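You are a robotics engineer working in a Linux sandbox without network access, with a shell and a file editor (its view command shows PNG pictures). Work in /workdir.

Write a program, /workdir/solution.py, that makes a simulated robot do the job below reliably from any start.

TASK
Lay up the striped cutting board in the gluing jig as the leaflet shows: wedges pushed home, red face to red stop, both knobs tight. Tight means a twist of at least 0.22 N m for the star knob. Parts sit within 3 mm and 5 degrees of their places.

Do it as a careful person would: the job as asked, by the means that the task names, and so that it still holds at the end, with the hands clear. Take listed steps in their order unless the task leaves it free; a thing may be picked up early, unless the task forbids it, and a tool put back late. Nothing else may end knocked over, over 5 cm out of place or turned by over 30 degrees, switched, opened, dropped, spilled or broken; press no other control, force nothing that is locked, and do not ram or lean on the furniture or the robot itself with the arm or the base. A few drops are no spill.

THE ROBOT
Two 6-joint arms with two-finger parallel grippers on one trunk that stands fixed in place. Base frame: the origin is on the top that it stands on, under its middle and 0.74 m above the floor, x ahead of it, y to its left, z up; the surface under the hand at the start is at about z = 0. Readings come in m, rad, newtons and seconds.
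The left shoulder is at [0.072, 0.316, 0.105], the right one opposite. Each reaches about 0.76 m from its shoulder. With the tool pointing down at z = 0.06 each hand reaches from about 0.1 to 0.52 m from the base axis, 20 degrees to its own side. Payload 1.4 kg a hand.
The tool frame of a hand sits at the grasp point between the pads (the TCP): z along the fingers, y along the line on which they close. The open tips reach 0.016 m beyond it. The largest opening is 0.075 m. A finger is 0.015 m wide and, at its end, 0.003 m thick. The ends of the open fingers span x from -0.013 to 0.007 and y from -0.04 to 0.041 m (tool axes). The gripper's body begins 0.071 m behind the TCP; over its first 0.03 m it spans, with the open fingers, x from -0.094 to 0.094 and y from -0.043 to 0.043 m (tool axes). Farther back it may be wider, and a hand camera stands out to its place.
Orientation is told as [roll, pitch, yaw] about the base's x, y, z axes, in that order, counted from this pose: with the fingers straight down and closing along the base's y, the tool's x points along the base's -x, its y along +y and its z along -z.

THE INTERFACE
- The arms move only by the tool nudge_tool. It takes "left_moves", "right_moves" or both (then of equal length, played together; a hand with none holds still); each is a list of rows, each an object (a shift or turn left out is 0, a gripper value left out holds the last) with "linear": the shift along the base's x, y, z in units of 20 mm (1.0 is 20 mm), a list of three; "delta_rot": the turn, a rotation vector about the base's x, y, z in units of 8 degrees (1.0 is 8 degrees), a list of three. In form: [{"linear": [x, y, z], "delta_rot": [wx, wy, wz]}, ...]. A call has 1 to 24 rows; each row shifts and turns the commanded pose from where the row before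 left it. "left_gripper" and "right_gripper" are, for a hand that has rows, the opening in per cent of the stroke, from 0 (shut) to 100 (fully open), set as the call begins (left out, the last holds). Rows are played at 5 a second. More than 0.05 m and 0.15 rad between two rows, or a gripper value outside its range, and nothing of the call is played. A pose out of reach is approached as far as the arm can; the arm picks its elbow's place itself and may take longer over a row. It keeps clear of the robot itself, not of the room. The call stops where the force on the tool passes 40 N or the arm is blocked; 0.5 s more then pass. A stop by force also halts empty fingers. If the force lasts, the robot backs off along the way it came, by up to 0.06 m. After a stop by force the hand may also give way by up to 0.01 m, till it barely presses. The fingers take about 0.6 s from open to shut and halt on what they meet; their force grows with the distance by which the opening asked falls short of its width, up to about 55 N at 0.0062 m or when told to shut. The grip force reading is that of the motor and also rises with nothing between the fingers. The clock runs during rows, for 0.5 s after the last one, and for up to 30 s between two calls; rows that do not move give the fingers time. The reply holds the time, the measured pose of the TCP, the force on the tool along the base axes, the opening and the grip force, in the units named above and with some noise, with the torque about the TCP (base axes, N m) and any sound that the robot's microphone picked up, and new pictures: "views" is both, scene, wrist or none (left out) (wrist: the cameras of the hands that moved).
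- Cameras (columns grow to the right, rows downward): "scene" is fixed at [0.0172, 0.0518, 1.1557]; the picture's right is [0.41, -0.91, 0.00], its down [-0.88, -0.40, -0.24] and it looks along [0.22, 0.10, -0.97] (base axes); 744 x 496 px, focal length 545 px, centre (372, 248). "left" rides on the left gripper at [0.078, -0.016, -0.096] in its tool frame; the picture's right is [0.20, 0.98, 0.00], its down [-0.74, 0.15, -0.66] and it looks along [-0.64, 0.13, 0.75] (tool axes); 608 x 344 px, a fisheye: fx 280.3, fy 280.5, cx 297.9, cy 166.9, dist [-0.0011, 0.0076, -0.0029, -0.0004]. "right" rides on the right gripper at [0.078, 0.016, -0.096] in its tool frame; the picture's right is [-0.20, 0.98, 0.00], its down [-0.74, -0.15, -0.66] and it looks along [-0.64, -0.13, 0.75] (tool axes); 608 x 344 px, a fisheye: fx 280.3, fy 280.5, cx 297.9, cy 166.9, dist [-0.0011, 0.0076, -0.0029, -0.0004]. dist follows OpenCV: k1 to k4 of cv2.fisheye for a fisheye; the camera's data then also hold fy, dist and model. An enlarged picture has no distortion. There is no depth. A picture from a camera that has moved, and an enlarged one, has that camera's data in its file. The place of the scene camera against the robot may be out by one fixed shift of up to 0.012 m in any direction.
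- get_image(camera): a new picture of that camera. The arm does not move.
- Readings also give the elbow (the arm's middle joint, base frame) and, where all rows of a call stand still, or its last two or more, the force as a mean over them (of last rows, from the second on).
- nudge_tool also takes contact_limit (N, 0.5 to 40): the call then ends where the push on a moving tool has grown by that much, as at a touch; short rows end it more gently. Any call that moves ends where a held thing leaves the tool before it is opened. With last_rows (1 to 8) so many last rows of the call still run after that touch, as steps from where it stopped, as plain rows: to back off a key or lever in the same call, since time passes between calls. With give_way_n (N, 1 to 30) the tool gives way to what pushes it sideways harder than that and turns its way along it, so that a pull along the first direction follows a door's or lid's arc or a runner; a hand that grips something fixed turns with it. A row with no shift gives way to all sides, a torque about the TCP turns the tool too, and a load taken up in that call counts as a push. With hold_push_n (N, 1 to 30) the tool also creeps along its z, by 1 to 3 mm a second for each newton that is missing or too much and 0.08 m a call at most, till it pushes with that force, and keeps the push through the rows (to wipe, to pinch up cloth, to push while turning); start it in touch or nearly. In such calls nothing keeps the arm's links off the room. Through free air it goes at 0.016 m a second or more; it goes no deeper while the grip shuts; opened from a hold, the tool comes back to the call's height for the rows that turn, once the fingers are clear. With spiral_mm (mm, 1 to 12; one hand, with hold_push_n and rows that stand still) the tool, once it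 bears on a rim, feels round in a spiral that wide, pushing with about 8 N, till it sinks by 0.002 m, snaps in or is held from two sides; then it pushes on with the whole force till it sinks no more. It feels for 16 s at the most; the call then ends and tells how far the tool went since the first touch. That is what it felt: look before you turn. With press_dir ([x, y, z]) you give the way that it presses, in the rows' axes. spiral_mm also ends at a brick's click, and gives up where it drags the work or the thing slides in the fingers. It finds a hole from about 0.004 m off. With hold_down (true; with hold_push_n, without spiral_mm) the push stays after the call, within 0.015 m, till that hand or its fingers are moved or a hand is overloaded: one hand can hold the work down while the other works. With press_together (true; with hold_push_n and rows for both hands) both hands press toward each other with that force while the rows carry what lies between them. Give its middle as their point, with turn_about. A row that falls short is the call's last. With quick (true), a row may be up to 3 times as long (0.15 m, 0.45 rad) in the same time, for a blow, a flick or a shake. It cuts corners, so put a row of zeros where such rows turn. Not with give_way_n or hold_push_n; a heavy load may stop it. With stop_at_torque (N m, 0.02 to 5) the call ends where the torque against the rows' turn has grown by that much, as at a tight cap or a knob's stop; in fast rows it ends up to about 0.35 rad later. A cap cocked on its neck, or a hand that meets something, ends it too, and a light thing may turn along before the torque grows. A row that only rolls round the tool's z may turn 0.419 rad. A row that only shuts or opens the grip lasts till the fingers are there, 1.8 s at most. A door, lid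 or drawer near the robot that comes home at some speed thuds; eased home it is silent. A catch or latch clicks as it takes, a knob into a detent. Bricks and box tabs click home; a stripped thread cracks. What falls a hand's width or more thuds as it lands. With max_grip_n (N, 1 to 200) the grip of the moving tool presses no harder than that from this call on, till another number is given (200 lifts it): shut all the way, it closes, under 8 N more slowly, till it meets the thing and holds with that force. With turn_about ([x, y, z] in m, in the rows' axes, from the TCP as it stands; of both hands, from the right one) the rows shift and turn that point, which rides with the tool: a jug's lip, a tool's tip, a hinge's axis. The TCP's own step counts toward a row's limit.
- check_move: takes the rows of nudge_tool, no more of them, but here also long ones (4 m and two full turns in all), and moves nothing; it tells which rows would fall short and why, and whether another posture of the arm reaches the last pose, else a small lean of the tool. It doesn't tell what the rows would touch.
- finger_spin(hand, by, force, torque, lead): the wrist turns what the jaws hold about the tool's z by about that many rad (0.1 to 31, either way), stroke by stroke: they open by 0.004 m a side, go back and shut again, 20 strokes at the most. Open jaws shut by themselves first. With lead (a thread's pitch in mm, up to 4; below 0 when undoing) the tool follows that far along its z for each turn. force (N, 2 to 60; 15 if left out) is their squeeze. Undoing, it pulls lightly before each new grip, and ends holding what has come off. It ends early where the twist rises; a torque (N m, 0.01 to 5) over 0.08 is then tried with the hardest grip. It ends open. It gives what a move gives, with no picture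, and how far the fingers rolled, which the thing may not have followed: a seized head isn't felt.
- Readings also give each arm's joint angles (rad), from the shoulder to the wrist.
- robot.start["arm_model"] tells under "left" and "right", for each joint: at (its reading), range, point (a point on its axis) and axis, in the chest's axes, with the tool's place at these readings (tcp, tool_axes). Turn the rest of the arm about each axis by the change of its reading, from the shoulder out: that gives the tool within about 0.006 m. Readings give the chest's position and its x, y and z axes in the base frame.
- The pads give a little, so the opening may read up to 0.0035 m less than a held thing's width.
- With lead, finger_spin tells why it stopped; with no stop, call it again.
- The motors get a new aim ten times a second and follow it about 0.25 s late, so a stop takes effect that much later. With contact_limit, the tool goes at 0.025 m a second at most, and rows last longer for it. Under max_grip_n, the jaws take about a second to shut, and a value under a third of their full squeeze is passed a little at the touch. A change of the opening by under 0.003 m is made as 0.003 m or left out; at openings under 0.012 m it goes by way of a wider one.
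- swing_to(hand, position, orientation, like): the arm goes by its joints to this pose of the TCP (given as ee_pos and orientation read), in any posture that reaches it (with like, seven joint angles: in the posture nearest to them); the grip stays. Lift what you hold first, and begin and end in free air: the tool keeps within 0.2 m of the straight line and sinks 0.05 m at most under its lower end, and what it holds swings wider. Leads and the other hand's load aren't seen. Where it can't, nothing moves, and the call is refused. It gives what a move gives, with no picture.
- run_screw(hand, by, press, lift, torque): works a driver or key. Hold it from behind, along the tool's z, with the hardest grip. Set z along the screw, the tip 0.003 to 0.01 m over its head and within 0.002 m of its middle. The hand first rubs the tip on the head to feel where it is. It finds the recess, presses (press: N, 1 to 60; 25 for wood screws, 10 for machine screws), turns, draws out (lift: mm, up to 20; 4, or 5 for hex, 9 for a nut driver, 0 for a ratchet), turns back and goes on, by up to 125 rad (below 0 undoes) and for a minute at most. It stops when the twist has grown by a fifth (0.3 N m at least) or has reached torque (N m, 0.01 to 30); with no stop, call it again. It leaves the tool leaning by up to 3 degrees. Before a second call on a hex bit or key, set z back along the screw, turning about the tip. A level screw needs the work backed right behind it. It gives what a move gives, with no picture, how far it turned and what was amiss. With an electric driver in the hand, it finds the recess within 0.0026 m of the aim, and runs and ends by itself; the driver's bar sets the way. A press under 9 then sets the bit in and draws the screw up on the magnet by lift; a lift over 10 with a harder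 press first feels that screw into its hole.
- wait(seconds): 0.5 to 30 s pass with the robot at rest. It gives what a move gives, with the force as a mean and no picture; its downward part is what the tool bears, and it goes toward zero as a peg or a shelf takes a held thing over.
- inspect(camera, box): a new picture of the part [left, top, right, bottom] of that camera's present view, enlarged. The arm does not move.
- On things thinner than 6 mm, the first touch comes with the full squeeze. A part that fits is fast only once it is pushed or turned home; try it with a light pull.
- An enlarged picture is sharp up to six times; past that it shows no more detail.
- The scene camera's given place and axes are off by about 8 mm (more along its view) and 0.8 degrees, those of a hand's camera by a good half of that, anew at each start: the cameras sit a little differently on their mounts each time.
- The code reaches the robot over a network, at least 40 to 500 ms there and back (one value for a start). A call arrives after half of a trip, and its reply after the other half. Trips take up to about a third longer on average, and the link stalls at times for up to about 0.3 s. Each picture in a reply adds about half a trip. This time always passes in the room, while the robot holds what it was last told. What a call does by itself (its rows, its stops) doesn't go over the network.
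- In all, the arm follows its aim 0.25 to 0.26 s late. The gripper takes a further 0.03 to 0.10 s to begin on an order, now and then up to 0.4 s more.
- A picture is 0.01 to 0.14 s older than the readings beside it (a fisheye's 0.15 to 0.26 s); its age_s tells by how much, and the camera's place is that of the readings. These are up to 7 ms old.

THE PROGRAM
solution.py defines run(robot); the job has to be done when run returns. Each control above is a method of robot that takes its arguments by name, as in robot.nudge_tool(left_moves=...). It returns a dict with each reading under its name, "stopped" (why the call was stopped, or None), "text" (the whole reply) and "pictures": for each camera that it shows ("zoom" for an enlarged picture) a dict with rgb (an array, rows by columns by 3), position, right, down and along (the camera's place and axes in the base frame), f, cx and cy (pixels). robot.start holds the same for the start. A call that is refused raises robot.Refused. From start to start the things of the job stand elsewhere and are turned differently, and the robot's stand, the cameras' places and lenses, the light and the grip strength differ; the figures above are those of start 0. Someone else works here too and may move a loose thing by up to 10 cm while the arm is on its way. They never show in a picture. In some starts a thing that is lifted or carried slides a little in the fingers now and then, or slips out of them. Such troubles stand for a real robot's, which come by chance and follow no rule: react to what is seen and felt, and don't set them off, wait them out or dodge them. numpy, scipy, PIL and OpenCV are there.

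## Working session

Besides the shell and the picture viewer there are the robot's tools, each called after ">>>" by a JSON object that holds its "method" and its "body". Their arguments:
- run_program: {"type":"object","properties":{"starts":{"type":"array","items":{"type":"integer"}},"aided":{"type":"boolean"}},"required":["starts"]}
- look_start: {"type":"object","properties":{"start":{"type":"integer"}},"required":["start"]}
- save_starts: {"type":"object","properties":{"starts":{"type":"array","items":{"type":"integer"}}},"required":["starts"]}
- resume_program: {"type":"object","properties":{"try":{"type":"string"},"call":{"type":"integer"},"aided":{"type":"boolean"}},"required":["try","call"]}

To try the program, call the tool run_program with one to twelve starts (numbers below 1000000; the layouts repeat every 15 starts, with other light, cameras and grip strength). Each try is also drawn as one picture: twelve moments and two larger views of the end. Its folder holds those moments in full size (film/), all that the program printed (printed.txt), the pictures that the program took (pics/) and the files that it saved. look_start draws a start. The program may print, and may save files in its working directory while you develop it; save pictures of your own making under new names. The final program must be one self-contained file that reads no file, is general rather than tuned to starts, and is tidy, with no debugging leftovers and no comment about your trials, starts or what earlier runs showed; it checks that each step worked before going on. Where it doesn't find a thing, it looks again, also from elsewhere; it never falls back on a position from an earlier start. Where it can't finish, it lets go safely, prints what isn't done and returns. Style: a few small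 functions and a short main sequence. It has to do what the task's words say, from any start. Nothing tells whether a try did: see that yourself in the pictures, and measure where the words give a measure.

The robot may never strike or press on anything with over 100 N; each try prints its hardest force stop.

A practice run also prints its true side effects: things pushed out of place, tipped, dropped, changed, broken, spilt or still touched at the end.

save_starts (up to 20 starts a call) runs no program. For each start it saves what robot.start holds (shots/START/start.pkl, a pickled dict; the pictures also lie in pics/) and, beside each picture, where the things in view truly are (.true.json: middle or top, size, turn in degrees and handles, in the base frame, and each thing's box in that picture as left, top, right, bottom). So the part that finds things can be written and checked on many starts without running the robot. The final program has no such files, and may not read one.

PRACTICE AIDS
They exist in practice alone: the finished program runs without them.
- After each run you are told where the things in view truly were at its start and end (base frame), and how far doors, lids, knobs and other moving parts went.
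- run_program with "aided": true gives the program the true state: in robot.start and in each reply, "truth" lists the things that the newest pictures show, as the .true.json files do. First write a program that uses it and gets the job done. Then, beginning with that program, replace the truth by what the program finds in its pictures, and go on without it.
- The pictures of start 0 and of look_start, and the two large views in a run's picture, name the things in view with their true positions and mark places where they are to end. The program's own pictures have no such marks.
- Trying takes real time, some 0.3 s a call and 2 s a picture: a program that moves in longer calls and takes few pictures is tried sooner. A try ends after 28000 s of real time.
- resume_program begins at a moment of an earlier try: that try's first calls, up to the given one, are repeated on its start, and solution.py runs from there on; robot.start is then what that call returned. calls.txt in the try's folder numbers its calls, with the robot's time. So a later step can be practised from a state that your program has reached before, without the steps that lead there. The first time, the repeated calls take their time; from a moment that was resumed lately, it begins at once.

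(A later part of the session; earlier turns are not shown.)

```bash
cd /workdir && cat src/c4.py; cat src/c3.py
```

```text
# ---------------------------------------------------------------- moving

def lookout(heading, turn):
    """A high posture in which the hand's camera looks straight down."""
    return np.array([heading, -.1, -.1, -.1, .7 * turn, -1.9 * turn])


class Arm(Linkage):
    """An arm that goes to true poses, leading its joints by as much as friction holds them back."""
    STIFFNESS = np.array([80, 80, 80, 20, 10, 10]) * 1000

    def __init__(self, robot, room, side):
        super().__init__(room.filter, side)
        self.robot, self.room, self.held = robot, room, None
        self.read(robot.start)
        self.aim = self.goal = self.parked = self.q

    @property
    def other(self):
        return self.room.arms[self.side == 'left']

    def read(self, reply):
        self.reply, j, s = reply, reply[f'{self.side}_joint angles'], self.sign
        self.q = np.array([-s * j[0], j[1], j[3] - np.pi / 2, j[4] - np.pi / 2, s * (j[5] - np.pi / 2), s * j[6]])
        self.gap, self.moment = reply[f'{self.side}_finger_gap'] * 1000, reply[f'{self.side}_moment'][2]
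        return reply

    def nudge(self, rows, **options):
        try:
            return self.read(self.robot.nudge_tool(**{f'{self.side}_moves': rows}, **options))
        except self.robot.Refused as refusal:
            raise Trouble(f'a move was refused: {refusal}') from refusal

    def grip(self, gap):
        self.nudge([{}] * 5, **{f'{self.side}_gripper': float(np.clip(gap / .75, 0, 100))})

    def look(self):
        return Picture(self, self.nudge([{}], views='wrist')['pictures'][self.side])

    def relax(self):
        """Command the pose in which the arm is: it stops pressing, and its command is known exactly again."""
        self.goal, reading = self.q, lambda name: self.reply[f'{self.side}_{name}']
        try:
            self.read(self.robot.swing_to(hand=self.side, position=reading('ee_pos'), orientation=reading('orientation'),
                                          like=reading('joint angles')))
            self.aim = self.goal
        except self.robot.Refused:
            self.command([self.goal], 30)

    def command(self, aims, step):
        """Lead the command through these joint positions, in rows of at most step."""
        way = [chain(self.base, self.aim)[-1]]
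        for aim in aims:
            count = int(max(*apart(way[-1], chain(self.base, aim)[-1]) / (step, .13), *abs(aim - self.aim) / .11)) + 1
            way += [chain(self.base, q)[-1] for q in np.linspace(self.aim, aim, count + 1)[1:]]
            self.aim = aim
        rows = [{'linear': list((B - A)[:3, 3] / 20), 'delta_rot': list(twist(B @ inv(A))[3:] / (8 * DEG))}
                for A, B in zip(way, way[1:])] + [{}] * 2
        for first in range(0, len(rows), 24):
            stopped = self.nudge(rows[first:first + 24])['stopped']
            if stopped or self.dropped():
                self.aim = self.goal = self.q
                raise Trouble(f'the {self.held.kind} has slipped out' if self.dropped() else f'the {self.side} arm {stopped}')

    def dropped(self):
        return self.held and self.gap < 8

    def lag(self, q, way):
        """How far friction, which grows with the reach, and the load keep the joints from their command."""
        frames = chain(pose(), q)
        reach = norm((frames[4] + .6 * frames[2])[:2, 3]) / 500
        lag = (way * (.2, .15 + 1.1 * reach, .8, .57, .65, .6) - (0, .15, .12, 0, 0, 0)) * DEG
        if self.held:
            middle, weight = apply(frames[-1] @ self.held.local, self.held.shape.middle), 6.4e-6 * self.held.shape.hulls[0].volume
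            lag += [np.cross(middle - T[:3, 3], (0, 0, weight)) @ T[:3, axis] for T, (axis, _) in zip(frames, LINKS)] / self.STIFFNESS
        return lag

    def lead(self, path, step):
        """Bring the joints along this path."""
        aims, ahead = [], self.aim - self.goal
        for q in path:
            change, self.goal = q - self.goal, q
            short = self.lag(q, np.sign(change)) - ahead
            ahead = ahead + short * (1 - np.exp(-abs(change) / np.where(short * change > 0, .2 * DEG, 2 * DEG)))
            aims.append(np.clip(q + ahead, LOWEST, HIGHEST))
        self.command(aims, step)

    def move(self, *targets, step=8):
        """Go straight to each of these poses in turn."""
        path = []
        for A, B in zip([self.tool(self.goal), *targets], targets):
            count = int(max(apart(A, B) / (step, step / 300))) + 1
            path += [self.solve(between(A, B, (k + 1) / count), -.05) for k in range(count)]
        if any(q is None for q in path):
            raise Trouble(f'a move is out of reach for the {self.side} arm')
        self.lead(path, 30)

    def settle(self, T, shifts, turns=(1, 1, 1), at=np.eye(4), tries=12):
        """Go to a pose in free air, and correct it until the frame at, which rides with the tool, misses its place
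        by no more than these shifts (mm) and turns (degrees)."""
        tolerance = np.r_[shifts, np.multiply(turns, DEG)]
        if apart(self.tool(self.goal), T) @ (1, 100) > .1:
            self.move(T)
        for attempt in range(tries):
            miss = twist(inv(self.tool() @ at) @ T @ at)
            better = self.solve(self.tool() @ at @ pose(*miss * (abs(miss) > tolerance / 2)) @ inv(at), -.1)
            if better is None or (abs(miss) < tolerance * max(1, attempt / 5)).all():
                break
            if norm(self.reply[f'{self.side}_contact_force']) > 22:
                raise Trouble(f'the {self.side} hand has met something')
            self.command([self.aim + (better - self.q).clip(-DEG, DEG)], 30)

    def body(self, q, gap=None):
        """The arm's limbs, then its hand, as (shape, pose)."""
        frames = self.frames(q)
        return list(zip(LIMBS, frames)) + [(shape, frames[-1]) for shape in hand(self.gap if gap is None else gap, self.sign)]

    def obstacles(self, but=()):
        things = [thing for thing in self.room.things + self.room.fixtures() if thing not in (self.held, *but)]
        return [(thing.shape, thing.T) for thing in things] + self.other.body(self.other.parked)

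    def leeway(self, q, obstacles, gap=None, load=(), least=25):
        """How far the arm, with the (shape, pose in the tool) that it carries, is from touching anything."""
        body = self.body(q, gap)
        front = body[4:] + [(shape, body[-1][1] @ local) for shape, local in load]
        return clearance(front, body[:2], clearance(body[2:4] + front, obstacles, least))

    def route(self, goal):
        """Joint positions from here to the goal, past all that is known."""
        others = self.other.body(self.other.q) + [(BENCH, pose())]
        load = [(self.held.shape, self.held.local)] if self.held else []
        leeway = functools.partial(self.leeway, obstacles=self.obstacles() + others, load=load, least=18)
        ends = [(q, leeway(q)) for q in (self.goal, goal)]
        for attempt in range(600):
            spread, vias = min(attempt / 60, 1) * (1 + attempt / 500), []
            for share in (RANDOM.uniform(0, .4), RANDOM.uniform(.6, 1)):
                shift = spread * RANDOM.normal((0, -.2, -.05, 0, 0, 0), (.2, .2, .25, .2, .1, .5))
                shift[3] -= shift[1] + shift[2]
                vias.append(np.clip(self.goal + share * (goal - self.goal) + shift, LOWEST + .05, HIGHEST - .05))
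            path = [q for a, b in zip([self.goal, *vias], [*vias, goal])
                    for q in np.linspace(a, b, int(norm((b - a) * (1.5, 1.5, 1, .7, .6, .5)) / .08) + 2)[1:]]
            if all(leeway(q) > min(17, *[room - 1 + 40 * norm(q - end) for end, room in ends])
                   for q in RANDOM.permutation(path)):
                return [*vias, goal]
        raise Trouble(f'the {self.side} arm finds no free way')

    def travel(self, goal):
        """Go by a free way to a posture or a pose."""
        goal = goal if goal.ndim == 1 else self.solve(goal, 0)
        if goal is None:
            raise Trouble(f'a place is out of reach for the {self.side} arm')
        if norm(goal - self.goal) > .01:
            self.relax()
            self.lead(self.route(goal), 35)

    def above(self, T, height):
        """A pose this much higher than T, leaning outward and drawn back as far as the reach demands."""
        x, y = unit((T - self.base)[:2, 3])
        for back, lean in itertools.product(np.array([0, .3, -.3, .6, -.6, 1]) * height, np.arange(0, .6, .05)):
            U = pose(*T[:3, 3] + (-x * back, -y * back, height), y * lean, -x * lean) @ pose(*-T[:3, 3]) @ T
            if self.solve(U, .04) is not None:
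                return U
        return pose(z=height) @ T

    def rise(self, height):
        targets = [self.above(self.tool(self.goal), z) for z in (min(height, 35), height)]
        self.move(*[T for T in targets if self.solve(T, 0) is not None], step=10)

    def first_free(self, targets, obstacles, gap=None):
        """The number of the first of these poses that is within reach and leaves room."""
        for number, T in enumerate(targets):
            q = self.solve(T, .04)
            if q is not None and self.leeway(q, obstacles, gap) > 5:
                return number
        raise Trouble(f'there is no room for the {self.side} hand')

    def park(self):
        """Go to a high posture at the arm's own side."""
        postures = [lookout(self.sign * heading, self.sign) for heading in (.7, .3, 0, -.3, -.6)]
        self.parked = next((q for q in postures if self.leeway(q, self.obstacles(), least=80) > 60), postures[-1])
        self.travel(self.parked)


# ---------------------------------------------------------------- the room

WANTED = {'jig': 1, 'walnut': 1, 'caul': 1, 'leaflet': 1, 'padauk': 1, 'maple': 2, 'cherry': 2, 'tub': 1, 'wedge': 2, 'knob': 2}
SYMMETRY = {'jig': 1, 'leaflet': 1, 'wedge': 1, 'knob': 6, 'tub': 16}


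def likenesses(kind, T):
    """All the poses in which a thing looks just as it does at T."""
    turns, middle = SYMMETRY.get(kind, 2), pose(z=SHAPES[kind].middle[2])
    rolls = 4 if kind == 'walnut' else 1 + SHAPES[kind].long
    return [T @ middle @ pose(rx=2 * np.pi * i / rolls) @ pose(rz=2 * np.pi * k / turns) @ inv(middle)
            for i in range(rolls) for k in range(turns)]


def grid(centre, radius, step, heights):
    steps = np.arange(-radius, radius + 1, step)
    places = np.stack(np.meshgrid(steps, steps, heights), -1).reshape(-1, 3)
    return places[norm(places[:, :2], axis=1) <= radius] + (*centre[:2], 0)


class Room:
    """The things on the bench, as far as they have been seen."""

    def __init__(self, robot):
        self.filter, self.things, self.fitted = Filter(), [], []
        self.wall, self.mast = Thing(self.filter, 'wall', WALL), Thing(self.filter, 'mast', MAST)
        self.mast.put(pose(), np.zeros(6))
        self.left, self.right = self.arms = [Arm(robot, self, side) for side in ('left', 'right')]

    def all(self, kind):
        return [thing for thing in self.things if thing.kind == kind]

    @property
    def jig(self):
        return self.all('jig')[0]

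    def loose(self, kind):
        """The parts of a kind that are not fitted yet; if none has been seen, one whose place is unknown."""
        if all(part in self.fitted for part in self.all(kind)):
            self.things.append(Thing(self.filter, kind))
            self.things[-1].put(pose(300, 0, -1000), np.zeros(6))
        return [part for part in self.all(kind) if part not in self.fitted]

    def fixtures(self):
        if not self.all('jig'):
            return [self.mast]
        self.wall.put(self.jig.T, np.zeros(6))
        return [self.mast, self.wall]

    def bare(self, picture, points, but=None):
        """Which of these points are neither in nor behind a known thing."""
        eye, free = picture.camera()[:3, 3], np.ones(len(points), bool)
        known = [(thing.shape, thing.T) for thing in self.things + self.fixtures() if thing is not but]
        for shape, T in known + [(LIMBS[0], arm.base) for arm in self.arms]:
            free[free] = ~shape.hides(apply(inv(T), eye), apply(inv(T), points[free]), -3)
        return free

    def votes(self, pictures, thing, colour, points, blur):
        """How many of the pictures show this colour of a thing at each point, and how many show another."""
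        pixels = [picture.project(apply(inv(picture.camera()), points)) for picture in pictures]
        alike = np.array([p.at(p.likeness(colour, blur), u) > .45 for p, u in zip(pictures, pixels)])
        shown = np.array([p.at(p.clear, u) > 0 for p, u in zip(pictures, pixels)]) & alike.any(0)
        for picture, row in zip(pictures, shown):
            row[row] = self.bare(picture, points[row], thing)
        return (shown & alike).sum(0), (shown & ~alike).sum(0)

    def sightings(self, picture, thing, centre, radius):
        """Where around a place the colours of one picture speak for an upright thing: (score, pose)."""
        shape, large = thing.shape, thing.shape.size > 300
        places = grid(centre, radius, 20 if large else 9, [20 if large else 1.4 * shape.middle[2]])
        masked = picture.at(picture.clear, picture.project(apply(inv(picture.camera()), places))) == 0
        places = places[(self.votes([picture], thing, shape.mark, places, 3)[0] > 0) | (masked & large)]
        turns = np.arange(0, 2 * np.pi, np.clip(25 / shape.size, .12, .5))
        turns = twist(self.jig.T)[5] + np.arange(-.2, .21, .1) if thing.kind == 'leaflet' else turns
        rows = RANDOM.permutation([(x, y, shape.middle[2], 0, 0, turn) for x, y, _ in places for turn in turns])[:60000]
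        return search([picture], shape, poses(rows), (1, 1, 0, 0, 0, 1), 2) if len(rows) else []

    def seek(self, pictures, thing, centre, radius, least, afresh=True):
        """Look for an upright thing by its colours, and believe the best sighting whose edges agree."""
        sightings, size = [], thing.shape.size
        for picture in pictures:
            for score, T in self.sightings(picture, thing, centre, radius):
                view, middle = inv(picture.camera()) @ T, apply(T, thing.shape.middle[None])
                yes, no = self.votes([p for p in pictures if p.arm is picture.arm], thing, thing.shape.mark, middle, 9)
                trust = 1 if size > 300 else (yes[0] + .4 + .6 * yes.any()) / (yes[0] + no[0] + 1) * min(1, 550 / norm(view[:3, 3]))
                sightings += [(score * trust, picture, view)] * int(self.bare(picture, middle, thing)[0])
        sightings = sorted([found for found in sightings if found[0] >= least], key=lambda found: -found[0])
        shares = {'jig': (.8,), 'leaflet': (.8, .55)}.get(thing.kind, (.55,))
        for share, (score, picture, view) in itertools.product(shares, sightings):
            self.note('seek' if afresh else 'again', picture, thing, score, picture.camera() @ view)
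            picture.arm.loosen(picture.q)
            forget = thing.remember()
            if afresh:
                thing.put(picture.camera() @ view, (100, 100, .3, .003, .003, 1))
            view = min(likenesses(thing.kind, view), key=lambda U: norm(twist(inv(U) @ picture.view(thing))[3:]))
            error = 50 if thing.shape.long else 3 + size / 70, 3 + size / 100, .3 if thing.kind == 'knob' else .03 + 8 / size
            surprise = self.filter.update(lambda: twist(inv(view) @ picture.view(thing))[[0, 1, 5]] / error, picture.unknowns(thing))
            if surprise < 5 and picture.measure(thing, self.things, share):
                return True
            self.note('fail', picture, thing, surprise, picture.camera() @ view)
            forget()
        return False

    def agreement(self, pictures, part, T, others):
        """Measure a part near T in all the pictures; tells how well their edges bear that out, from 0 to 1."""
        part.put(T, np.r_[4 if part.shape.long else 2, 2, 2, 4 / (part.shape.high - part.shape.low)[[2, 0, 0]]])
        shares = [picture.share for picture in pictures if picture.measure(part, self.things) is not None]
        borne = -5 < apply(part.T, part.shape.corners)[:, 2].min() < 5 or -8 < clearance([(part.shape, part.T)], others) < 5
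        return borne * sum(shares) / (len(shares) + .4)

    def hunt(self, pictures, part, centre, radius):
        """Put a part that may lie anyhow, and on anything, where the pictures show it best; tells their agreement."""
        others, results = [(thing.shape, thing.T) for thing in self.things + self.fixtures() if thing is not part], []
        places = grid(centre, radius, 7, np.arange(7, 100, 7))
        yes, no = self.votes(pictures, part, part.shape.colours[0], places, 1)
        weights = (yes - 2 * no).clip(0) ** 3 + 1e-6
        trials = np.c_[RANDOM.choice(places, 40000, p=weights / weights.sum()), Rotation.random(40000, random_state=RANDOM).as_rotvec()]
        for score, T in climb(pictures, part.shape, poses(trials), others + [(BENCH, pose())]):
            forget = part.remember()
            share = self.agreement(pictures, part, T, others)
            self.note('hunt', pictures[0], part, score, T, share)
            results.append((score * (.2 + share), part.T))
            forget()
        score, T = max(results, key=lambda result: result[0])
        return self.agreement(pictures, part, T, others) * (score > .09)

    def follow(self, picture, thing):
        """Measure a known thing again, by way of its colours if the camera's place is still in doubt."""
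        expected = picture.view(thing)
        H = self.filter.slope(lambda: twist(inv(expected) @ picture.view(thing))[:2], picture.unknowns(thing))[1]
        doubt = np.sqrt(np.trace(H @ self.filter.P @ H.T))
        if doubt > 12:
            return self.seek([picture], thing, thing.middle, 3 * doubt, .65 if thing.kind in STRIPS else .5, afresh=False)
        return picture.measure(thing, self.things)

    def discover(self, pictures, kinds):
        """Find what is still wanted of these kinds."""
        for kind in kinds:
            while len(self.all(kind)) < WANTED[kind] and (kind == 'jig' or self.all('jig')):
                thing = Thing(self.filter, kind)
                centre = (300, 0) if kind == 'jig' else apply(self.jig.T, np.array([180 if kind == 'leaflet' else -90, 0, 0]))
                if not self.seek(pictures, thing, centre, 70 if kind == 'leaflet' else 650, .25):
                    break
                self.things.append(thing)
                for picture in pictures:
                    self.follow(picture, thing)
                    if kind == 'caul':
                        self.follow(picture, self.jig)

    def refresh(self, picture, but=None):
        """Measure all that is near in this picture, and follow up loose things that have been moved."""
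        for thing in self.things:
            if thing is not but and thing.kind != 'leaflet' and not thing.holder and norm(picture.view(thing)[:3, 3]) < 450:
                if self.follow(picture, thing) is False and thing.kind != 'jig' and thing not in self.fitted:
                    self.seek([picture], thing, thing.middle, 120, .6)

    def note(self, *a):
        pass
```

```bash
cd /workdir && cat src/c1.py
```

```text
"""Lay up the striped cutting board in its gluing jig.

Lengths are in mm, angles in rad, and a pose is a 4 x 4 matrix.  The hand cameras find every thing by its
colours and edges.  One Kalman filter holds both where the things are and how far each arm's readings are
off, so every picture also makes the arms more exact.
"""
import collections
import contextlib
import copy
import functools
import itertools

import cv2
import numpy as np
from scipy.linalg import block_diag
from scipy.ndimage import gaussian_filter
from scipy.spatial import ConvexHull
from scipy.spatial.distance import cdist
from scipy.spatial.transform import Rotation

inv, norm, DEG = np.linalg.inv, np.linalg.norm, np.pi / 180
RANDOM = np.random.default_rng(0)


class Trouble(Exception):
    """A step did not work."""


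# ---------------------------------------------------------------- geometry

def pose(x=0, y=0, z=0, rx=0, ry=0, rz=0):
    T = np.eye(4)
    T[:3, :3], T[:3, 3] = cv2.Rodrigues(np.array([rx, ry, rz], float))[0], (x, y, z)
    return T


def poses(rows):
    T = np.tile(np.eye(4), (len(rows), 1, 1))
    T[:, :3, :3], T[:, :3, 3] = Rotation.from_rotvec(rows[:, 3:]).as_matrix(), rows[:, :3]
    return T


def twist(T):
    """The six numbers that pose() turns into T."""
    return np.concatenate([T[:3, 3], cv2.Rodrigues(T[:3, :3])[0][:, 0]])


def apply(T, points):
    return points @ T[:3, :3].T + T[:3, 3]


def between(A, B, share):
    T = A @ pose(0, 0, 0, *share * twist(inv(A) @ B)[3:])
    T[:3, 3] += share * (B - A)[:3, 3]
    return T


def apart(A, B):
    """The distance and the angle between two poses."""
    step = twist(inv(A) @ B)
    return np.array([norm(step[:3]), norm(step[3:])])


def unit(v):
    return v / np.maximum(norm(v, axis=-1, keepdims=True), 1e-9)


def box(xs, ys, zs):
    return list(itertools.product(xs, ys, zs))


def drum(x, y, radius, zs, sides=16):
    return [(x + radius * np.cos(a), y + radius * np.sin(a), z) for a in np.arange(sides) * 2 * np.pi / sides for z in zs]


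class Shape:
    """A union of convex solids, each given as (colour, corners); later solids paint over earlier ones."""

    def __init__(self, *solids):
        self.hulls = [ConvexHull(np.array(corners, float)) for _, corners in solids]
        self.colours = np.array([colour for colour, _ in solids])
        faces = [np.unique(hull.equations.round(6), axis=0) for hull in self.hulls]
        self.planes, self.firsts = np.concatenate(faces), np.cumsum([0] + [len(f) for f in faces[:-1]])
        self.corners = np.concatenate([hull.points for hull in self.hulls])
        self.low, self.high = self.corners.min(0), self.corners.max(0)
        self.middle, self.size = (self.low + self.high) / 2, norm(self.high - self.low)
        self.long = self.high[0] > 5 * self.high[1]
        self.mark = 'brass' if 'brass' in self.colours else self.colours[0]

    def distances(self, points):
        """How far each point lies at least outside each solid."""
        return np.maximum.reduceat(points @ self.planes[:, :3].T + self.planes[:, 3], self.firsts, axis=1)

    def hides(self, eye, points, margin=.3):
        slope = (points - eye) @ self.planes[:, :3].T
        t = -(self.planes[:, :3] @ eye + self.planes[:, 3] + margin) / np.where(abs(slope) < 1e-9, 1e-9, slope)
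        enter = np.maximum.reduceat(np.where(slope < 0, t, 0), self.firsts, axis=1)
        leave = np.minimum.reduceat(np.where(slope >= 0, t, 1), self.firsts, axis=1)
        return (enter.clip(0) < leave.clip(None, 1)).any(1)

    def edges(self):
        """Points along the edges: place, direction, both faces' normals, solid, edge number, count on that edge."""
        rows = []
        for solid, hull in enumerate(self.hulls):
            for i, k in itertools.product(range(len(hull.simplices)), range(3)):
                j = hull.neighbors[i, k]
                n1, n2 = hull.equations[[i, j], :3]
                if j > i and n1 @ n2 < .9999:
                    a, b = hull.points[np.delete(hull.simplices[i], k)]
                    steps, number = int(norm(b - a) / 1.5) + 1, len(rows)
                    rows += [(a + (b - a) * (s + .5) / steps, unit(b - a), n1, n2, solid, number, s - steps // 2)
                             for s in range(steps)]
        columns = [np.array(column) for column in zip(*rows)]
        depth, solid = self.distances(columns[0]), columns[4]
        twin = (self.colours == self.colours[solid, None]) & (np.arange(len(self.hulls)) != solid[:, None])
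        keep = ~(depth < np.where(twin, .05, -.05)).any(1) & (self.colours[solid] != 'unseen')
        return [column[keep] for column in columns]

    def skin(self):
        """Points strewn over the bare surface: place, normal, colour."""
        rows = []
        for solid, hull in enumerate(self.hulls):
            a, b, c = hull.points[hull.simplices].transpose(1, 0, 2)
            area = norm(np.cross(b - a, c - a), axis=1)
            face = RANDOM.choice(len(area), int(np.clip(hull.area / 60, 100, 2000)), p=area / area.sum())
            places = (RANDOM.dirichlet([1, 1, 1], len(face))[..., None] * hull.points[hull.simplices[face]]).sum(1)
            depth = self.distances(places)
            keep = (depth[:, :solid] > -.01).all(1) & (depth[:, solid + 1:] > .01).all(1)
            rows += [(p, n, self.colours[solid]) for p, n in zip(places[keep], hull.equations[face[keep], :3])]
        return [np.array(column) for column in zip(*rows)]

    def feelers(self):
        """Points that stand for the whole shape in a test for room."""
        if self.size > 1000:
            return self.corners
        return np.concatenate([self.corners, self.edges[0][self.edges[6] % 8 == 0], self.skin[0][::8]])


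def clearance(movers, obstacles, least=25):
    """The least distance between two lists of (shape, pose), counted up to least."""
    for (a, A), (b, B) in itertools.product(movers, obstacles):
        if norm(apply(A, a.middle) - apply(B, b.middle)) < (a.size + b.size) / 2 + least:
            for one, other, T in ((a, b, inv(B) @ A), (b, a, inv(A) @ B)):
                points = apply(T, one.feelers)
                near = points[((points > other.low - least) & (points < other.high + least)).all(1)]
                least = min(least, other.distances(near).min()) if len(near) else least
    return least


# ---------------------------------------------------------------- the things
# A part's frame lies under its middle, and the fingers close along its y.  The jig's frame lies on the bench
# under the middle of the fence's inner face, with x toward the fence.

STRIPS = {'cherry': 28, 'maple': 18, 'walnut': 30, 'padauk': 14}
LAY_UP = ['cherry', 'maple', 'walnut', 'padauk', 'maple', 'cherry']
PLATE, STRIP_TOP, CAUL_TOP, STUD_TOP = 18, 48, 73, 100
RAIL_Y, STOP_Y, STUD_X, HOLE_X = 120.7, 78, (14.7, -188.3), 101.5

SHAPES = {wood: Shape((wood, box((-120, 120), (-w / 2, w / 2), (0, 30)))) for wood, w in STRIPS.items()}
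SHAPES['caul'] = Shape(('oak', box((-119.5, 119.5), (-16.15, 16.15), (0, 25))),
                       *[('hole', drum(x, 0, 5.2, (-.1, 25.1))) for x in (-HOLE_X, HOLE_X)])
SHAPES['wedge'] = Shape(('beech', box((-10.9, 19), (-15, 15), (0,)) + box((-19, 19), (-15, 15), (64.8,))),
                        ('red', box((-11, -10), (-14.9, 14.9), (0,)) + box((-19.1, -11), (-14.9, 14.9), (64.9,))))
LOBE = np.array([(0, 0, 13.6), (0, 0, 24.2)] + [(r * s * np.cos(a * DEG), side * r * s * np.sin(a * DEG), z) for side in (1, -1)
                                              for a, r in ((4, 20), (11, 19.1), (30, 16.9)) for s, z in ((1, 13.6), (1, 22.2), (.85, 24.2))])
SHAPES['knob'] = Shape(('black', drum(0, 0, 10.1, (-.2, 13.7))), *[('black', apply(pose(rz=k * np.pi / 3), LOBE)) for k in range(6)],
                       ('brass', drum(0, 0, 6.9, (20, 24.3))), ('bore', drum(0, 0, 4, (-.4, 24.4))))
SHAPES['jig'] = Shape(
    ('white', box((-208, 29.7), (-140, 140), (1, PLATE))), ('pine', box((0, 29.7), (-140, 140), (PLATE, 46.4))),
    ('pine', box((-203.8, -174), (-15.5, 15.5), (PLATE, 46.2))),
    *[('pine', box((-125.6, 0), (s * RAIL_Y, s * 139.8), (PLATE, 28))) for s in (1, -1)],
    *[('red', box((-206, -164.6), (y - 22, y + 22), (PLATE,)) + box((-206, -169.1), (y - 22, y + 22), (54.5,)))
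      for y in (STOP_Y, -STOP_Y)],
    *[('steel', drum(x, 0, 4, (46, STUD_TOP - 1), 12) + drum(x, 0, 3, (STUD_TOP,), 12)) for x in STUD_X])
SHAPES['leaflet'] = Shape(('white', box((-96, -94), (-210, 210), (0,)) + box((46, 48), (-210, 210), (266,))),
                          ('unseen', box((-93, 96), (-200, 200), (0,)) + box((39,), (-200, 200), (245,))))
SHAPES['tub'] = Shape(('white', drum(0, 0, 52, (0, 84))), ('orange', drum(0, 0, 59, (84, 93))),
                      ('white', drum(0, 0, 43, (92, 93.1))))
BENCH = Shape(('grey', box((-1500, 1500), (-1500, 1500), (-300, 0))))
WALL = Shape(('white', box((280, 400), (-1500, 1500), (0, 900))))
MAST = Shape(('black', drum(0, 0, 47, (0, 95))), ('black', drum(0, 0, 25, (95,)) + drum(-130, 0, 60, (600,))))

FINGER = [(13.7, 7, -5.25, -.45, 2), (-14.4, 8.15, -30.4, .57, 6.3), (-50, 9.2, -59.9, 2.5, 20.6), (-56.5, 6.15, -75.4, 2.9, 24.2)]
TIP = 15


@functools.cache
def fingers(gap):
    """Both fingers in the tool's frame; a row of FINGER is a section: z, front x, back x, inner y, outer y."""
    cuts = [[box(row[1:3], (s * (gap / 2 + row[3]), s * (gap / 2 + row[4])), row[:1]) for row in FINGER] for s in (1, -1)]
    return Shape(*[('black', a + b) for side in cuts for a, b in zip(side, side[1:])])


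@functools.cache
def palm(gap):
    return Shape(*[('black', box((-92, 7), (s * (gap / 2 + 2), s * (gap / 2 + 25)), (-70, -56))) for s in (1, -1)],
                 ('black', box((-92, 7), (-46, 46), (-84, -62))), ('black', drum(-44, 0, 28, (-200, -80), 8)))


@functools.cache
def camera_mount(sign):
    return Shape(('black', box((74, 102), (-18 * sign - 14, -18 * sign + 14), (-122, -94)) + box((-20,), (-15, 15), (-170, -130))))


def hand(gap, sign):
    return [fingers(round(gap)), palm(round(gap)), camera_mount(sign)]


LIMBS = [Shape(('white', corners)) for corners in (
    drum(0, 0, 45, (-105, 30), 8), drum(0, 0, 42, (-30, 295), 8),
    box((-30, 275), (-38, 38), (25, 95)) + box((-30, 30), (-38, 38), (-30,)), box((-35, 35), (-40, 40), (-105, 30)))]
```

```bash
cd /workdir && cat src/c2.py
```

```text
# ---------------------------------------------------------------- what is known

class Filter:
    """An iterated Kalman filter whose state grows as unknowns are added."""

    def __init__(self):
        self.x, self.P = np.zeros(0), np.zeros((0, 0))

    def add(self, spread):
        self.x, self.P = np.r_[self.x, np.zeros(len(spread))], block_diag(self.P, np.diag(np.square(spread)))
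        return np.arange(len(self.x) - len(spread), len(self.x))

    def renew(self, index, spread, keep=0.):
        """Forget what is known of these unknowns, but for the share to keep."""
        self.x[index] *= keep
        self.P[index] *= keep
        self.P[:, index] *= keep
        self.P[index, index] += (1 - keep ** 2) * np.square(spread)

    def slope(self, function, index):
        value = function()
        H = np.zeros((len(value), len(self.x)))
        for i in index:
            self.x[i] += 1e-3
            H[:, i] = (function() - value) / 1e-3
            self.x[i] -= 1e-3
        return value, H

    def update(self, misfit, index):
        """Take in that misfit() is zero, give or take one; tells how surprising that is."""
        before = self.x.copy()
        for _ in range(2):
            value, H = self.slope(misfit, index)
            news, weight = value + H @ (before - self.x), inv(H @ self.P @ H.T + np.eye(len(value)))
            gain = self.P @ H.T @ weight
            self.x = before - gain @ news
        self.P = self.P - gain @ H @ self.P
        self.P = (self.P + self.P.T) / 2
        return np.sqrt(news @ weight @ news)


class Thing:
    """Something whose pose is estimated: in the room, or in the frame of the arm or the jig that holds it."""

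    def __init__(self, filter_, kind, shape=None):
        self.filter, self.kind, self.shape = filter_, kind, shape or SHAPES[kind]
        self.index, self.guess, self.holder, self.place, self.tried = filter_.add(np.zeros(6)), None, None, None, []

    def put(self, T, spread, holder=None):
        self.guess, self.holder = T, holder
        self.filter.renew(self.index, spread)

    def remember(self):
        """A function that takes back all that is learnt from now on."""
        saved = self.filter.x.copy(), self.filter.P.copy(), self.guess, self.holder

        def forget():
            self.filter.x, self.filter.P, self.guess, self.holder = saved
        return forget

    @property
    def local(self):
        return self.guess @ pose(*self.filter.x[self.index])

    @property
    def T(self):
        return self.holder.T @ self.local if self.holder else self.local

    @property
    def middle(self):
        return apply(self.T, self.shape.middle)


# ---------------------------------------------------------------- the arms' build

LINKS = [(2, (0, 0, 0)), (1, (20, 0, 0)), (1, (0, 0, 264)), (1, (245, 0, 60)), (0, (0, 0, -74)), (2, (0, 0, 0))]
DOWN = pose(ry=np.pi)
FLANGE = pose(-44, 0, -166.3) @ DOWN
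LOWEST = np.array([-2.58, -1.53, -.96, -3.106, -1.535, -2.059])
HIGHEST = np.array([2.58, 2.05, 1.483, -.035, 1.535, 2.059])
SAG = np.array([0, .01, .02, .13, .13, 0])


def chain(base, q):
    """The frames of the six joints and of the tool."""
    frames = [base]
    for (axis, offset), angle in zip(LINKS, q):
        frames.append(frames[-1] @ pose(*offset, *np.eye(3)[axis] * angle))
    return frames[1:] + [frames[-1] @ FLANGE]


def joints(base, T):
    """The joint angles that put the tool at T, or None."""
    W = inv(base) @ T @ inv(FLANGE)
    heading = np.arctan2(W[1, 3], W[0, 3])
    W = pose(rz=-heading) @ W
    pitch, roll, yaw = np.arctan2(W[0, 2], W[2, 2]), -np.arcsin(W[1, 2].clip(-1, 1)), np.arctan2(W[1, 0], W[1, 1])
    r, z = W[0, 3] - 20 + 74 * np.sin(pitch), W[2, 3] + 74 * np.cos(pitch)
    upper, fore = 264, np.hypot(245, 60)
    cosine = (r * r + z * z - upper ** 2 - fore ** 2) / (2 * upper * fore)
    if abs(cosine) > 1:
        return None
    bend = np.arccos(cosine)
    shoulder = np.arctan2(r, z) - np.arctan2(fore * np.sin(bend), upper + fore * cosine)
    elbow = bend - np.arctan2(245, 60)
    return np.array([heading, shoulder, elbow, pitch - shoulder - elbow, roll, yaw])


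class Linkage:
    """An arm's geometry, with the estimated errors of its joint readings, its base and its camera's mount."""
    SLACK = np.full(6, .0025)

    def __init__(self, filter_, side):
        self.filter, self.side, self.sign = filter_, side, 1 if side == 'left' else -1
        self.base, self.q, self.slack_at = pose(60, 300 * self.sign, 105), None, np.zeros(6)
        along, right = unit(np.array([-.6431, .1332 * self.sign, .7541])), unit(np.array([.2028 * self.sign, .9792, 0]))
        self.mount = pose(78.2, -16.2 * self.sign, -96)
        self.mount[:3, :3] = np.c_[right, np.cross(along, right), along]
        self.offset, self.slack = filter_.add([.01, .015, .045, .045, .03, .04]), filter_.add(self.SLACK)
        self.sag, self.foot = filter_.add([0, .02, .04, .05, .07, 0]), filter_.add([12, 8, 6, .008, .018, .005])
        self.seat = filter_.add([7, 7, 7, .006, .006, .006])
        self.index = np.r_[self.offset, self.slack, self.sag, self.foot, self.seat]

    def loosen(self, q):
        """The errors that no model covers hold only near the posture in which they were seen."""
        self.filter.renew(self.slack, self.SLACK, np.exp(-norm(q - self.slack_at) / .6))
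        self.slack_at = q

    def error(self, q):
        """What has to be added to the joint readings q."""
        x, frames = self.filter.x, np.array(chain(self.base, q))
        axes = np.array([frame[:3, axis] for frame, (axis, _) in zip(frames, LINKS)])
        lever = (apply(frames[-1], np.array([-40, 0, -100])) - frames[:-1, :3, 3]) / 1000
        return x[self.offset] + x[self.slack] + (SAG + x[self.sag]) * (axes[:, 1] * lever[:, 0] - axes[:, 0] * lever[:, 1])

    def frames(self, q=None):
        q = self.q if q is None else q
        return chain(self.base @ pose(*self.filter.x[self.foot]), q + self.error(q))

    def tool(self, q=None):
        return self.frames(q)[-1]

    T = property(tool)

    def lens(self):
        """The camera's pose in the tool's frame."""
        return self.mount @ pose(*self.filter.x[self.seat])

    def solve(self, T, margin=.03):
        """The joint readings at which the tool is truly at T, or None if that is not within the limits."""
        true = joints(self.base @ pose(*self.filter.x[self.foot]), T)
        if true is None or (true < LOWEST - .15).any() or (true > HIGHEST + .15).any():
            return None
        q = true - self.error(true - self.filter.x[self.offset])
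        return q if (q > LOWEST + margin).all() and (q < HIGHEST - margin).all() else None


# ---------------------------------------------------------------- seeing

# log(red / green), log(green / blue) and the range of log(green), each counted from the bench top's
COLOURS = {'cherry': (.49, .47, -.9, 0), 'maple': (.09, .21, -.3, .65), 'walnut': (.22, .19, -1.4, -.25),
           'padauk': (.86, .15, -1.5, -.4), 'oak': (.24, .41, -.8, .25), 'beech': (.3, .4, -.8, .35),
           'pine': (.16, .24, -.2, .5), 'red': (.98, .11, -1.3, -.3), 'white': (.03, .05, .35, .8),
           'black': (.03, .04, -2.5, -.38), 'brass': (.14, .5, -1, .5), 'orange': (.56, .76, -.5, .2),
           'hole': (.35, .6, -2.5, -.45)}


class Picture:
    """A hand camera's picture, with the arm's readings at that moment."""

    def __init__(self, arm, data):
        self.arm, self.q, self.gap = arm, arm.q, round(arm.gap, 1)
        self.rgb = cv2.GaussianBlur(data['rgb'].astype(np.float32), (0, 0), .7)
        self.focal, self.centre = (float(data['f']), float(data['fy'])), (float(data['cx']), float(data['cy']))
        self.bend = [float(k) for k in data['dist']]
        self.mask_hand(hand(self.gap, arm.sign)[:2])

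    def camera(self):
        return self.arm.tool(self.q) @ self.arm.lens()

    def view(self, thing):
        """The thing's pose as the camera sees it."""
        return inv(self.arm.lens()) @ thing.local if thing.holder is self.arm else inv(self.camera()) @ thing.T

    def unknowns(self, thing):
        """The filter's unknowns on which the view of a thing depends."""
        return np.unique(np.r_[self.arm.index, thing.index, (thing.holder or thing).index])

    def project(self, points):
        x, y, z = np.moveaxis(points, -1, 0)
        r = np.sqrt(x * x + y * y) + 1e-9
        angle = np.minimum(np.arctan2(r, z), 1.6)
        (k1, k2, k3, k4), a = self.bend, angle * angle
        scale = angle * (1 + a * (k1 + a * (k2 + a * (k3 + a * k4)))) / r
        return np.stack([x * scale * self.focal[0] + self.centre[0], y * scale * self.focal[1] + self.centre[1]], -1)

    def mask_hand(self, shapes):
        self.clear = np.zeros(self.rgb.shape[:2], np.uint8)
        cv2.circle(self.clear, np.int32(self.centre), int(self.focal[0] * 1.09), 1, -1)
        for hull in (hull for shape in shapes for hull in shape.hulls):
            ends = apply(inv(self.arm.lens()), hull.points[hull.simplices[:, :2]])
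            pixels = self.project(np.linspace(ends[:, 0], ends[:, 1], 5).reshape(-1, 3))
            cv2.fillConvexPoly(self.clear, cv2.convexHull(pixels.round().astype(np.int32)), 0)
        self.clear = cv2.erode(self.clear, np.ones((7, 7)), borderValue=0)

    def at(self, image, pixels):
        u, v = np.moveaxis(pixels + .5, -1, 0).astype(int)
        return image[v.clip(0, image.shape[0] - 1), u.clip(0, image.shape[1] - 1)]

    def tints(self):
        """The pixels' colours, counted from the bench top's, which is a lighter grey than the fingers."""
        red, green, blue = cv2.split(np.log(self.rgb + 4))
        tints = np.dstack([red - green, green - blue, green])
        on_fingers = self.project(apply(inv(self.arm.lens()), fingers(round(self.gap)).skin[0]))
        bench = np.median(self.at(tints, on_fingers), axis=0) + (-.04, -.03, .95)
        greys = tints[(self.clear > 0) & (abs(tints - bench) < (.08, .08, .35)).all(2)]
        tints -= np.median(np.r_[greys, np.tile(bench, (3000, 1))], axis=0)
        tints[self.rgb[..., 2] > 250] = COLOURS['white'][:3]
        return tints

    @functools.lru_cache(40)
    def likeness(self, colour, blur=0):
        """How much each pixel looks like this colour, from 0 to 1; or the most within so many pixels."""
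        if blur:
            return cv2.dilate(self.likeness(colour), np.ones((2 * blur + 1, 2 * blur + 1)))
        (a, b, darkest, lightest), (x, y, light), off = COLOURS[colour], cv2.split(self.tints), 0
        if colour == 'black':  # counted from the bench top close by, which may lie in a shadow
            greys = self.clear * (abs(self.tints - (0, 0, -.1)) < (.08, .08, .35)).all(2) * 1.
            light = light - gaussian_filter(light * greys, 20) / (gaussian_filter(greys, 20) + .1)
        red, green, blue = np.moveaxis((self.rgb < 250) | (self.rgb[..., 2:] > 250), -1, 0)
        for miss, if_below, if_above in (((x - a) / (.05 + .2 * a), red, green), ((y - b) / (.06 + .17 * b), green, blue),
                                         ((light - light.clip(darkest, lightest)) / .12, green, True)):
            off = off + miss * miss * np.where(miss < 0, if_below, if_above)  # a burnt-out channel may be any brighter
        return np.where(self.clear, 1 / (1 + off * off), .4).astype(np.float32)

    @functools.lru_cache(40)
    def lines(self, blur):
        """Each pixel's edge as a complex number: its strength, up to 1, and twice its direction."""
        down, right = np.gradient(self.rgb, axis=(0, 1)) / (self.rgb.mean(2, keepdims=True) + 40)
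        lines = ((down - 1j * right) ** 2).sum(2)
        return gaussian_filter(self.clear * lines / (abs(lines) + .002), blur) * np.sqrt(1 + blur * blur / 2)

    def viewer(self, trials):
        """Functions that tell, for each of a thing's trial poses, its points' pixels and how they face the camera."""
        views = (inv(self.camera()) @ trials).astype(np.float32)
        eyes = -np.einsum('kji,kj->ki', views[:, :3, :3], views[:, :3, 3])
        return (lambda points: self.project(points.astype(np.float32) @ views[:, :3, :3].transpose(0, 2, 1) + views[:, None, :3, 3]),
                lambda points, normals: (eyes @ normals.T - (points * normals).sum(1)) / norm(eyes, axis=1)[:, None])

    def paint_scores(self, shape, trials, count):
        """For each pose: how well the faces have their colours, and the pixels just outside do not."""
        (pixels, facing), (spots, normals, colours), (rim, _, n1, n2, solid, _, _) = self.viewer(trials), shape.skin, shape.edges
        score, names = 1, [name for name in dict.fromkeys(shape.colours) if name in COLOURS]
        for name in names:
            odds = (colours == name) * np.where(normals @ trials[:, 2, :3].mean(0) > -.9, 1, .01)
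            i = RANDOM.choice(len(spots), count, p=odds / odds.sum())
            j = RANDOM.choice(np.flatnonzero(shape.colours[solid] == name), count)
            inner = facing(spots[i], normals[i]).clip(0)
            outer = (facing(rim[j], n1[j]) > 0) != (facing(rim[j], n2[j]) > 0)
            own = (self.at(self.likeness(name), pixels(spots[i])) * inner).sum(1) / (inner.sum(1) + 1e-6)
            own[inner.mean(1) < .01] = .7
            beside = pixels(rim[j] + (3 + np.ptp(rim) / 100) * (n1[j] + n2[j]))
            spill = (self.at(self.likeness(name), beside) * (.4 + .6 * self.at(self.clear, beside)) * outer).sum(1) / (outer.sum(1) + 1)
            score = score * ((own - spill).clip(0) + .02) ** ((2 if name == names[0] else 1) / (len(names) + 1))
        return score

    def edge_scores(self, shape, trials, count, blur):
        """For each pose: how well the edges that should show lie on edges of the picture."""
        pixels, facing = self.viewer(trials)
        j = RANDOM.choice(len(shape.edges[0]), count)
        places, along, n1, n2 = [column[j] for column in shape.edges[:4]]
        first, second, here = facing(places, n1), facing(places, n2), pixels(places)
        weight = (first * second < 0) + .6 * (np.minimum(first, second) > .1) * ((n1 * n2).sum(1) < .7)
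        direction = (unit(pixels(places + along) - here) @ (1, 1j)) ** 2
        support = (self.at(self.lines(blur), here) * direction.conj()).real * weight
        one_sided = 0 if shape.long else .7 * abs((support * direction).sum(1))
        return (support.sum(1) - one_sided) / (weight.sum(1) + 1)

    def shows(self, points, view, blockers):
        """Which of these points of a thing lie in the picture with nothing before them."""
        shown = self.at(self.clear, self.project(apply(view, points))) > 0
        for shape, its_view, margin in blockers:
            shown[shown] = ~shape.hides(inv(its_view)[:3, 3], apply(inv(its_view) @ view, points[shown]), margin)
        return shown

    def outline(self, shape, view, blockers):
        """The edge points that should show: their places, directions and weights, and which lie on a rim."""
        places, along, n1, n2, _, number, count = shape.edges
        eye = inv(view)[:3, 3]
        rays, scale = unit(eye - places), self.focal[0] / norm(eye - places, axis=1)
        first, second = [(rays * n).sum(1) * scale for n in (n1, n2)]
        rim, crease = first * second < 0, (np.minimum(first, second) > .2) & ((n1 * n2).sum(1) < .7)
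        i = np.flatnonzero((rim | crease) & (count % np.ceil(2.5 / scale) == 0))
        i = i[self.shows(places[i], view, [(shape, view, .3), *blockers])]
        return places[i], along[i], 1 / np.sqrt(1 + np.bincount(number[i])[number[i]] / 4), rim[i]

    def profiles(self, places, along, view, reach, worth=None):
        """How strong an edge is across each point, and how a small move of the thing shifts that point."""
        pixels = self.project(apply(view, places))
        tangent = unit(self.project(apply(view, places + along * .01)) - pixels)
        normal = tangent @ [[0, 1], [-1, 0]]
        moves = [pose(*row) for row in np.eye(6) * 1e-4]
        slope = np.array([((self.project(apply(view @ M, places)) - pixels) * normal).sum(1) for M in moves]).T / 1e-4
        line = pixels[:, None] + np.arange(-reach - .5, reach + .6, .5)[:, None] * normal[:, None]
        colour = sum(cv2.remap(self.rgb, (line + s * tangent[:, None]).astype(np.float32), None, cv2.INTER_LINEAR)
                     for s in (-1.5, 0, 1.5)) / 3
        change = norm(colour[:, 2:] - colour[:, :-2], axis=2) / (colour.mean((1, 2))[:, None] + 40)
        return change * self.at(self.clear if worth is None else worth, line[:, 1:-1]), slope

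    def coarse_fit(self, shape, places, along, view, spread):
        """The move of the thing, within its spread, that lays the most of its outline on edges of its colours."""
        slope = self.profiles(places, along, view, 1)[1]
        reach = int(np.clip(3 * np.sqrt(((slope @ spread) * slope).sum(1)).max(), 4, 50))
        own = np.max([self.likeness(name, 2) for name in set(shape.colours) & set(COLOURS)], axis=0)
        change = self.profiles(places, along, view, reach, self.clear * (.1 + .9 * own))[0]
        change, root = change / (change + .08), np.linalg.cholesky(spread + 1e-10 * np.eye(6))
        trials = RANDOM.normal(size=(1000, 6))
        for blur in np.geomspace(reach / 3, 1, 7):
            smooth = cv2.GaussianBlur(change, (0, 1), blur) - cv2.GaussianBlur(change, (0, 1), 3 * blur + 3)
            columns = (2 * (trials @ (slope @ root).T + reach) + .5).astype(int).clip(0, 4 * reach)
            scores = smooth[np.arange(len(places)), columns].mean(1) - .002 * (trials ** 2).sum(1)
            best = trials[np.argsort(-scores)[:40]]
            trials = RANDOM.multivariate_normal(best.mean(0), 1.5 * np.cov(best.T) + 1e-4 * np.eye(6), 1000)
            trials[:40] = best
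        return root @ best[0]

    def slide(self, shape, view, spread, blockers):
        """The shift of a long part along its length that puts its ends where its edges and its colour end."""
        spine = np.array(box(np.arange(-270, 270), (0,), shape.high[2:]))
        pixels, lengths = self.project(apply(view, spine)), spine[:, 0]
        shown, chroma = self.shows(spine, view, blockers), self.at(self.tints, pixels)[:, :2]
        own = np.median(chroma[shown & (abs(lengths) < 90)], axis=0) if (shown & (abs(lengths) < 90)).any() else 0
        alike = (1 / (1 + (norm(chroma - own, axis=1) / .11) ** 4) - .5) * shown * norm(np.gradient(pixels, axis=0), axis=1)

        def score(shift):
            places, along, _, rim = self.outline(shape, view @ pose(shift), blockers)
            change = self.profiles(places, along, view @ pose(shift), 1)[0].max(1) if len(places) else np.zeros(0)
            edges = ((change / (change + .05) - .5) * np.where(rim, 1, .4)).sum()
            return edges + .4 * alike[abs(lengths - shift) < shape.high[0]].sum() - (shift / spread) ** 2 / 2
        rough = max(np.arange(-1, 1, 6 / min(3 * spread, 150)) * min(3 * spread, 150), key=score)
        return max(rough + np.arange(-12, 12, 1.2), key=score)

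    def fit(self, shape, expected, spread, blockers):
        """Fit the outline: the view found, equations for a further move, and the share of the rim that shows."""
        view, rows, lengthwise = expected, None, spread[0, 0] ** .5 * shape.long
        narrow = np.diag([3 / max(lengthwise, 3), 1, 1, 1, 1, 1])
        for turn, reach in enumerate((None, 3, 2, 3, 2, 2)):
            if turn == 3 and lengthwise > 3:
                view = view @ pose(self.slide(shape, view, lengthwise, blockers))
            places, along, weight, rim = self.outline(shape, view, blockers)
            if rim.sum() < 8:
                return view, rows, None
            if reach is None:
                view = view @ pose(*self.coarse_fit(shape, places, along, view, narrow @ spread @ narrow))
                continue
            change, slope = self.profiles(places, along, view, reach)
            left, middle, right = change[:, :-2], change[:, 1:-1], change[:, 2:]
            offsets = np.arange(-reach + .5, reach, .5)
            peaks = middle * (middle >= left) * (middle > right)
            pick = np.arange(len(places)), (peaks * np.exp(-(offsets / reach) ** 2)).argmax(1)
            shift = offsets[pick[1]] + (left - right)[pick] / np.minimum((left - 2 * middle + right)[pick], -1e-6) / 4
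            weight, step = weight * (peaks[pick] > .03) / .5, np.zeros(6)
            prior = inv(spread + 1e-10 * np.eye(6))
            for _ in range(4):
                robust = weight / np.sqrt(1 + ((shift - slope @ step) / (reach * .3)) ** 2) ** 1.5
                rows = np.c_[slope, shift] * robust[:, None]
                step = np.linalg.solve(rows[:, :6].T @ rows[:, :6] + prior,
                                       rows[:, :6].T @ rows[:, 6] - prior @ twist(inv(expected) @ view))
            view = view @ pose(*step)
            rows[:, 6] -= rows[:, :6] @ step
        return view, np.linalg.qr(rows, mode='r')[:6], ((abs(shift - slope @ step) < 1) & (weight > 0))[rim].mean()

    def measure(self, thing, others=(), least=.55):
        """Learn from a thing's edges where it and the camera are; False if it isn't there, None if it is hidden."""
        self.arm.loosen(self.q)
        filter_, index, expected = thing.filter, self.unknowns(thing), self.view(thing)
        H = filter_.slope(lambda: twist(inv(expected) @ self.view(thing)), index)[1]
        blockers = [(other.shape, self.view(other), -.5 if thing.kind == 'jig' else .7) for other in others if other is not thing]
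        view, rows, self.share = self.fit(thing.shape, expected, H @ filter_.P @ H.T, blockers)
        if self.share is None or self.share < least:
            return None if self.share is None else False
        filter_.update(lambda: rows[:, :6] @ twist(inv(view) @ self.view(thing)) - rows[:, 6], index)
        return True


def search(pictures, shape, trials, free, count):
    """The poses, with their scores, in which a shape best explains the colours; each grows out of one of the
    trials, which are frames at the shape's middle, by moves along and about the free axes."""
    def best(frames, samples, number):
        scores = np.mean([picture.paint_scores(shape, frames @ pose(*-shape.middle), samples) for picture in pictures], axis=0)
        order = np.argsort(-scores)[:number]
        return frames[order], scores[order]

    found, extent = [], shape.high - shape.low
    scale = np.r_[1, 1, 1, 2 / np.sqrt(extent @ extent - extent ** 2)] * free
    trials = best(best(trials, 12, 2000)[0], 60, 400)[0] if len(trials) else trials
    while len(trials) and len(found) < count:
        frames = trials[:1]
        for spread in np.geomspace(9, 1.3, 4 if sum(free) < 6 else 9):
            moves = poses(RANDOM.normal(size=(120, 6)) * spread * scale)
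            frames, scores = best(frames[RANDOM.integers(len(frames), size=120)] @ moves, 150, 6)
        T = frames[0] @ pose(*np.mean([twist(inv(frames[0]) @ F) for F in frames], axis=0)) @ pose(*-shape.middle)
        found.append((scores[0], T))
        trials = trials[1:][shape.distances(apply(inv(T), trials[1:, :3, 3])).min(1) > 12]
    return found


def climb(pictures, shape, frames, others):
    """Like search, for a part that may lie anyhow among the others: many trials climb toward poses whose colours and
    edges suit all the pictures, and the weakest drop out."""
    def score(frames, count, blur):
        trials = frames @ pose(*-shape.middle)
        free = np.all([other.distances(apply(inv(T), frames[:, :3, 3])).min(1) > 4 for other, T in others], axis=0)
        return free * np.mean([picture.paint_scores(shape, trials, count) * (.15 + picture.edge_scores(shape, trials, 3 * count, blur)).clip(0)
                               for picture in pictures], axis=0)

    extent = shape.high - shape.low
    scale = np.r_[1, 1, 1, 2.5 / np.sqrt(extent @ extent - extent ** 2)]
    scores = np.concatenate([score(batch, 16, 5) for batch in np.array_split(frames, 10)])
    for spread, number in np.geomspace((6, 400), (.7, 24), 28):
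        order = np.argsort(-scores)[:2500]
        places, turns = frames[order, :3, 3], frames[order, :3, :3].reshape(-1, 9)
        near = np.tril(cdist(places, places) < shape.size / 2)
        crowding = near.sum(1) ** .1 * (near & (cdist(turns, turns) < .9)).sum(1) ** .3
        frames = frames[order[np.argsort(-scores[order] / crowding)[:int(number)]]]
        moves = RANDOM.normal(size=(len(frames), 20, 6)) * spread * scale
        scores = score(frames.repeat(20, 0) @ poses(moves.reshape(-1, 6)), int(24 + 60 / spread), round(spread))
        frames = frames @ poses(np.take_along_axis(moves, np.argsort(-scores.reshape(-1, 20))[:, :4, None], 1).mean(1))
        scores = score(frames, 200, round(spread))
    return list(zip(scores, frames @ pose(*-shape.middle)))
```

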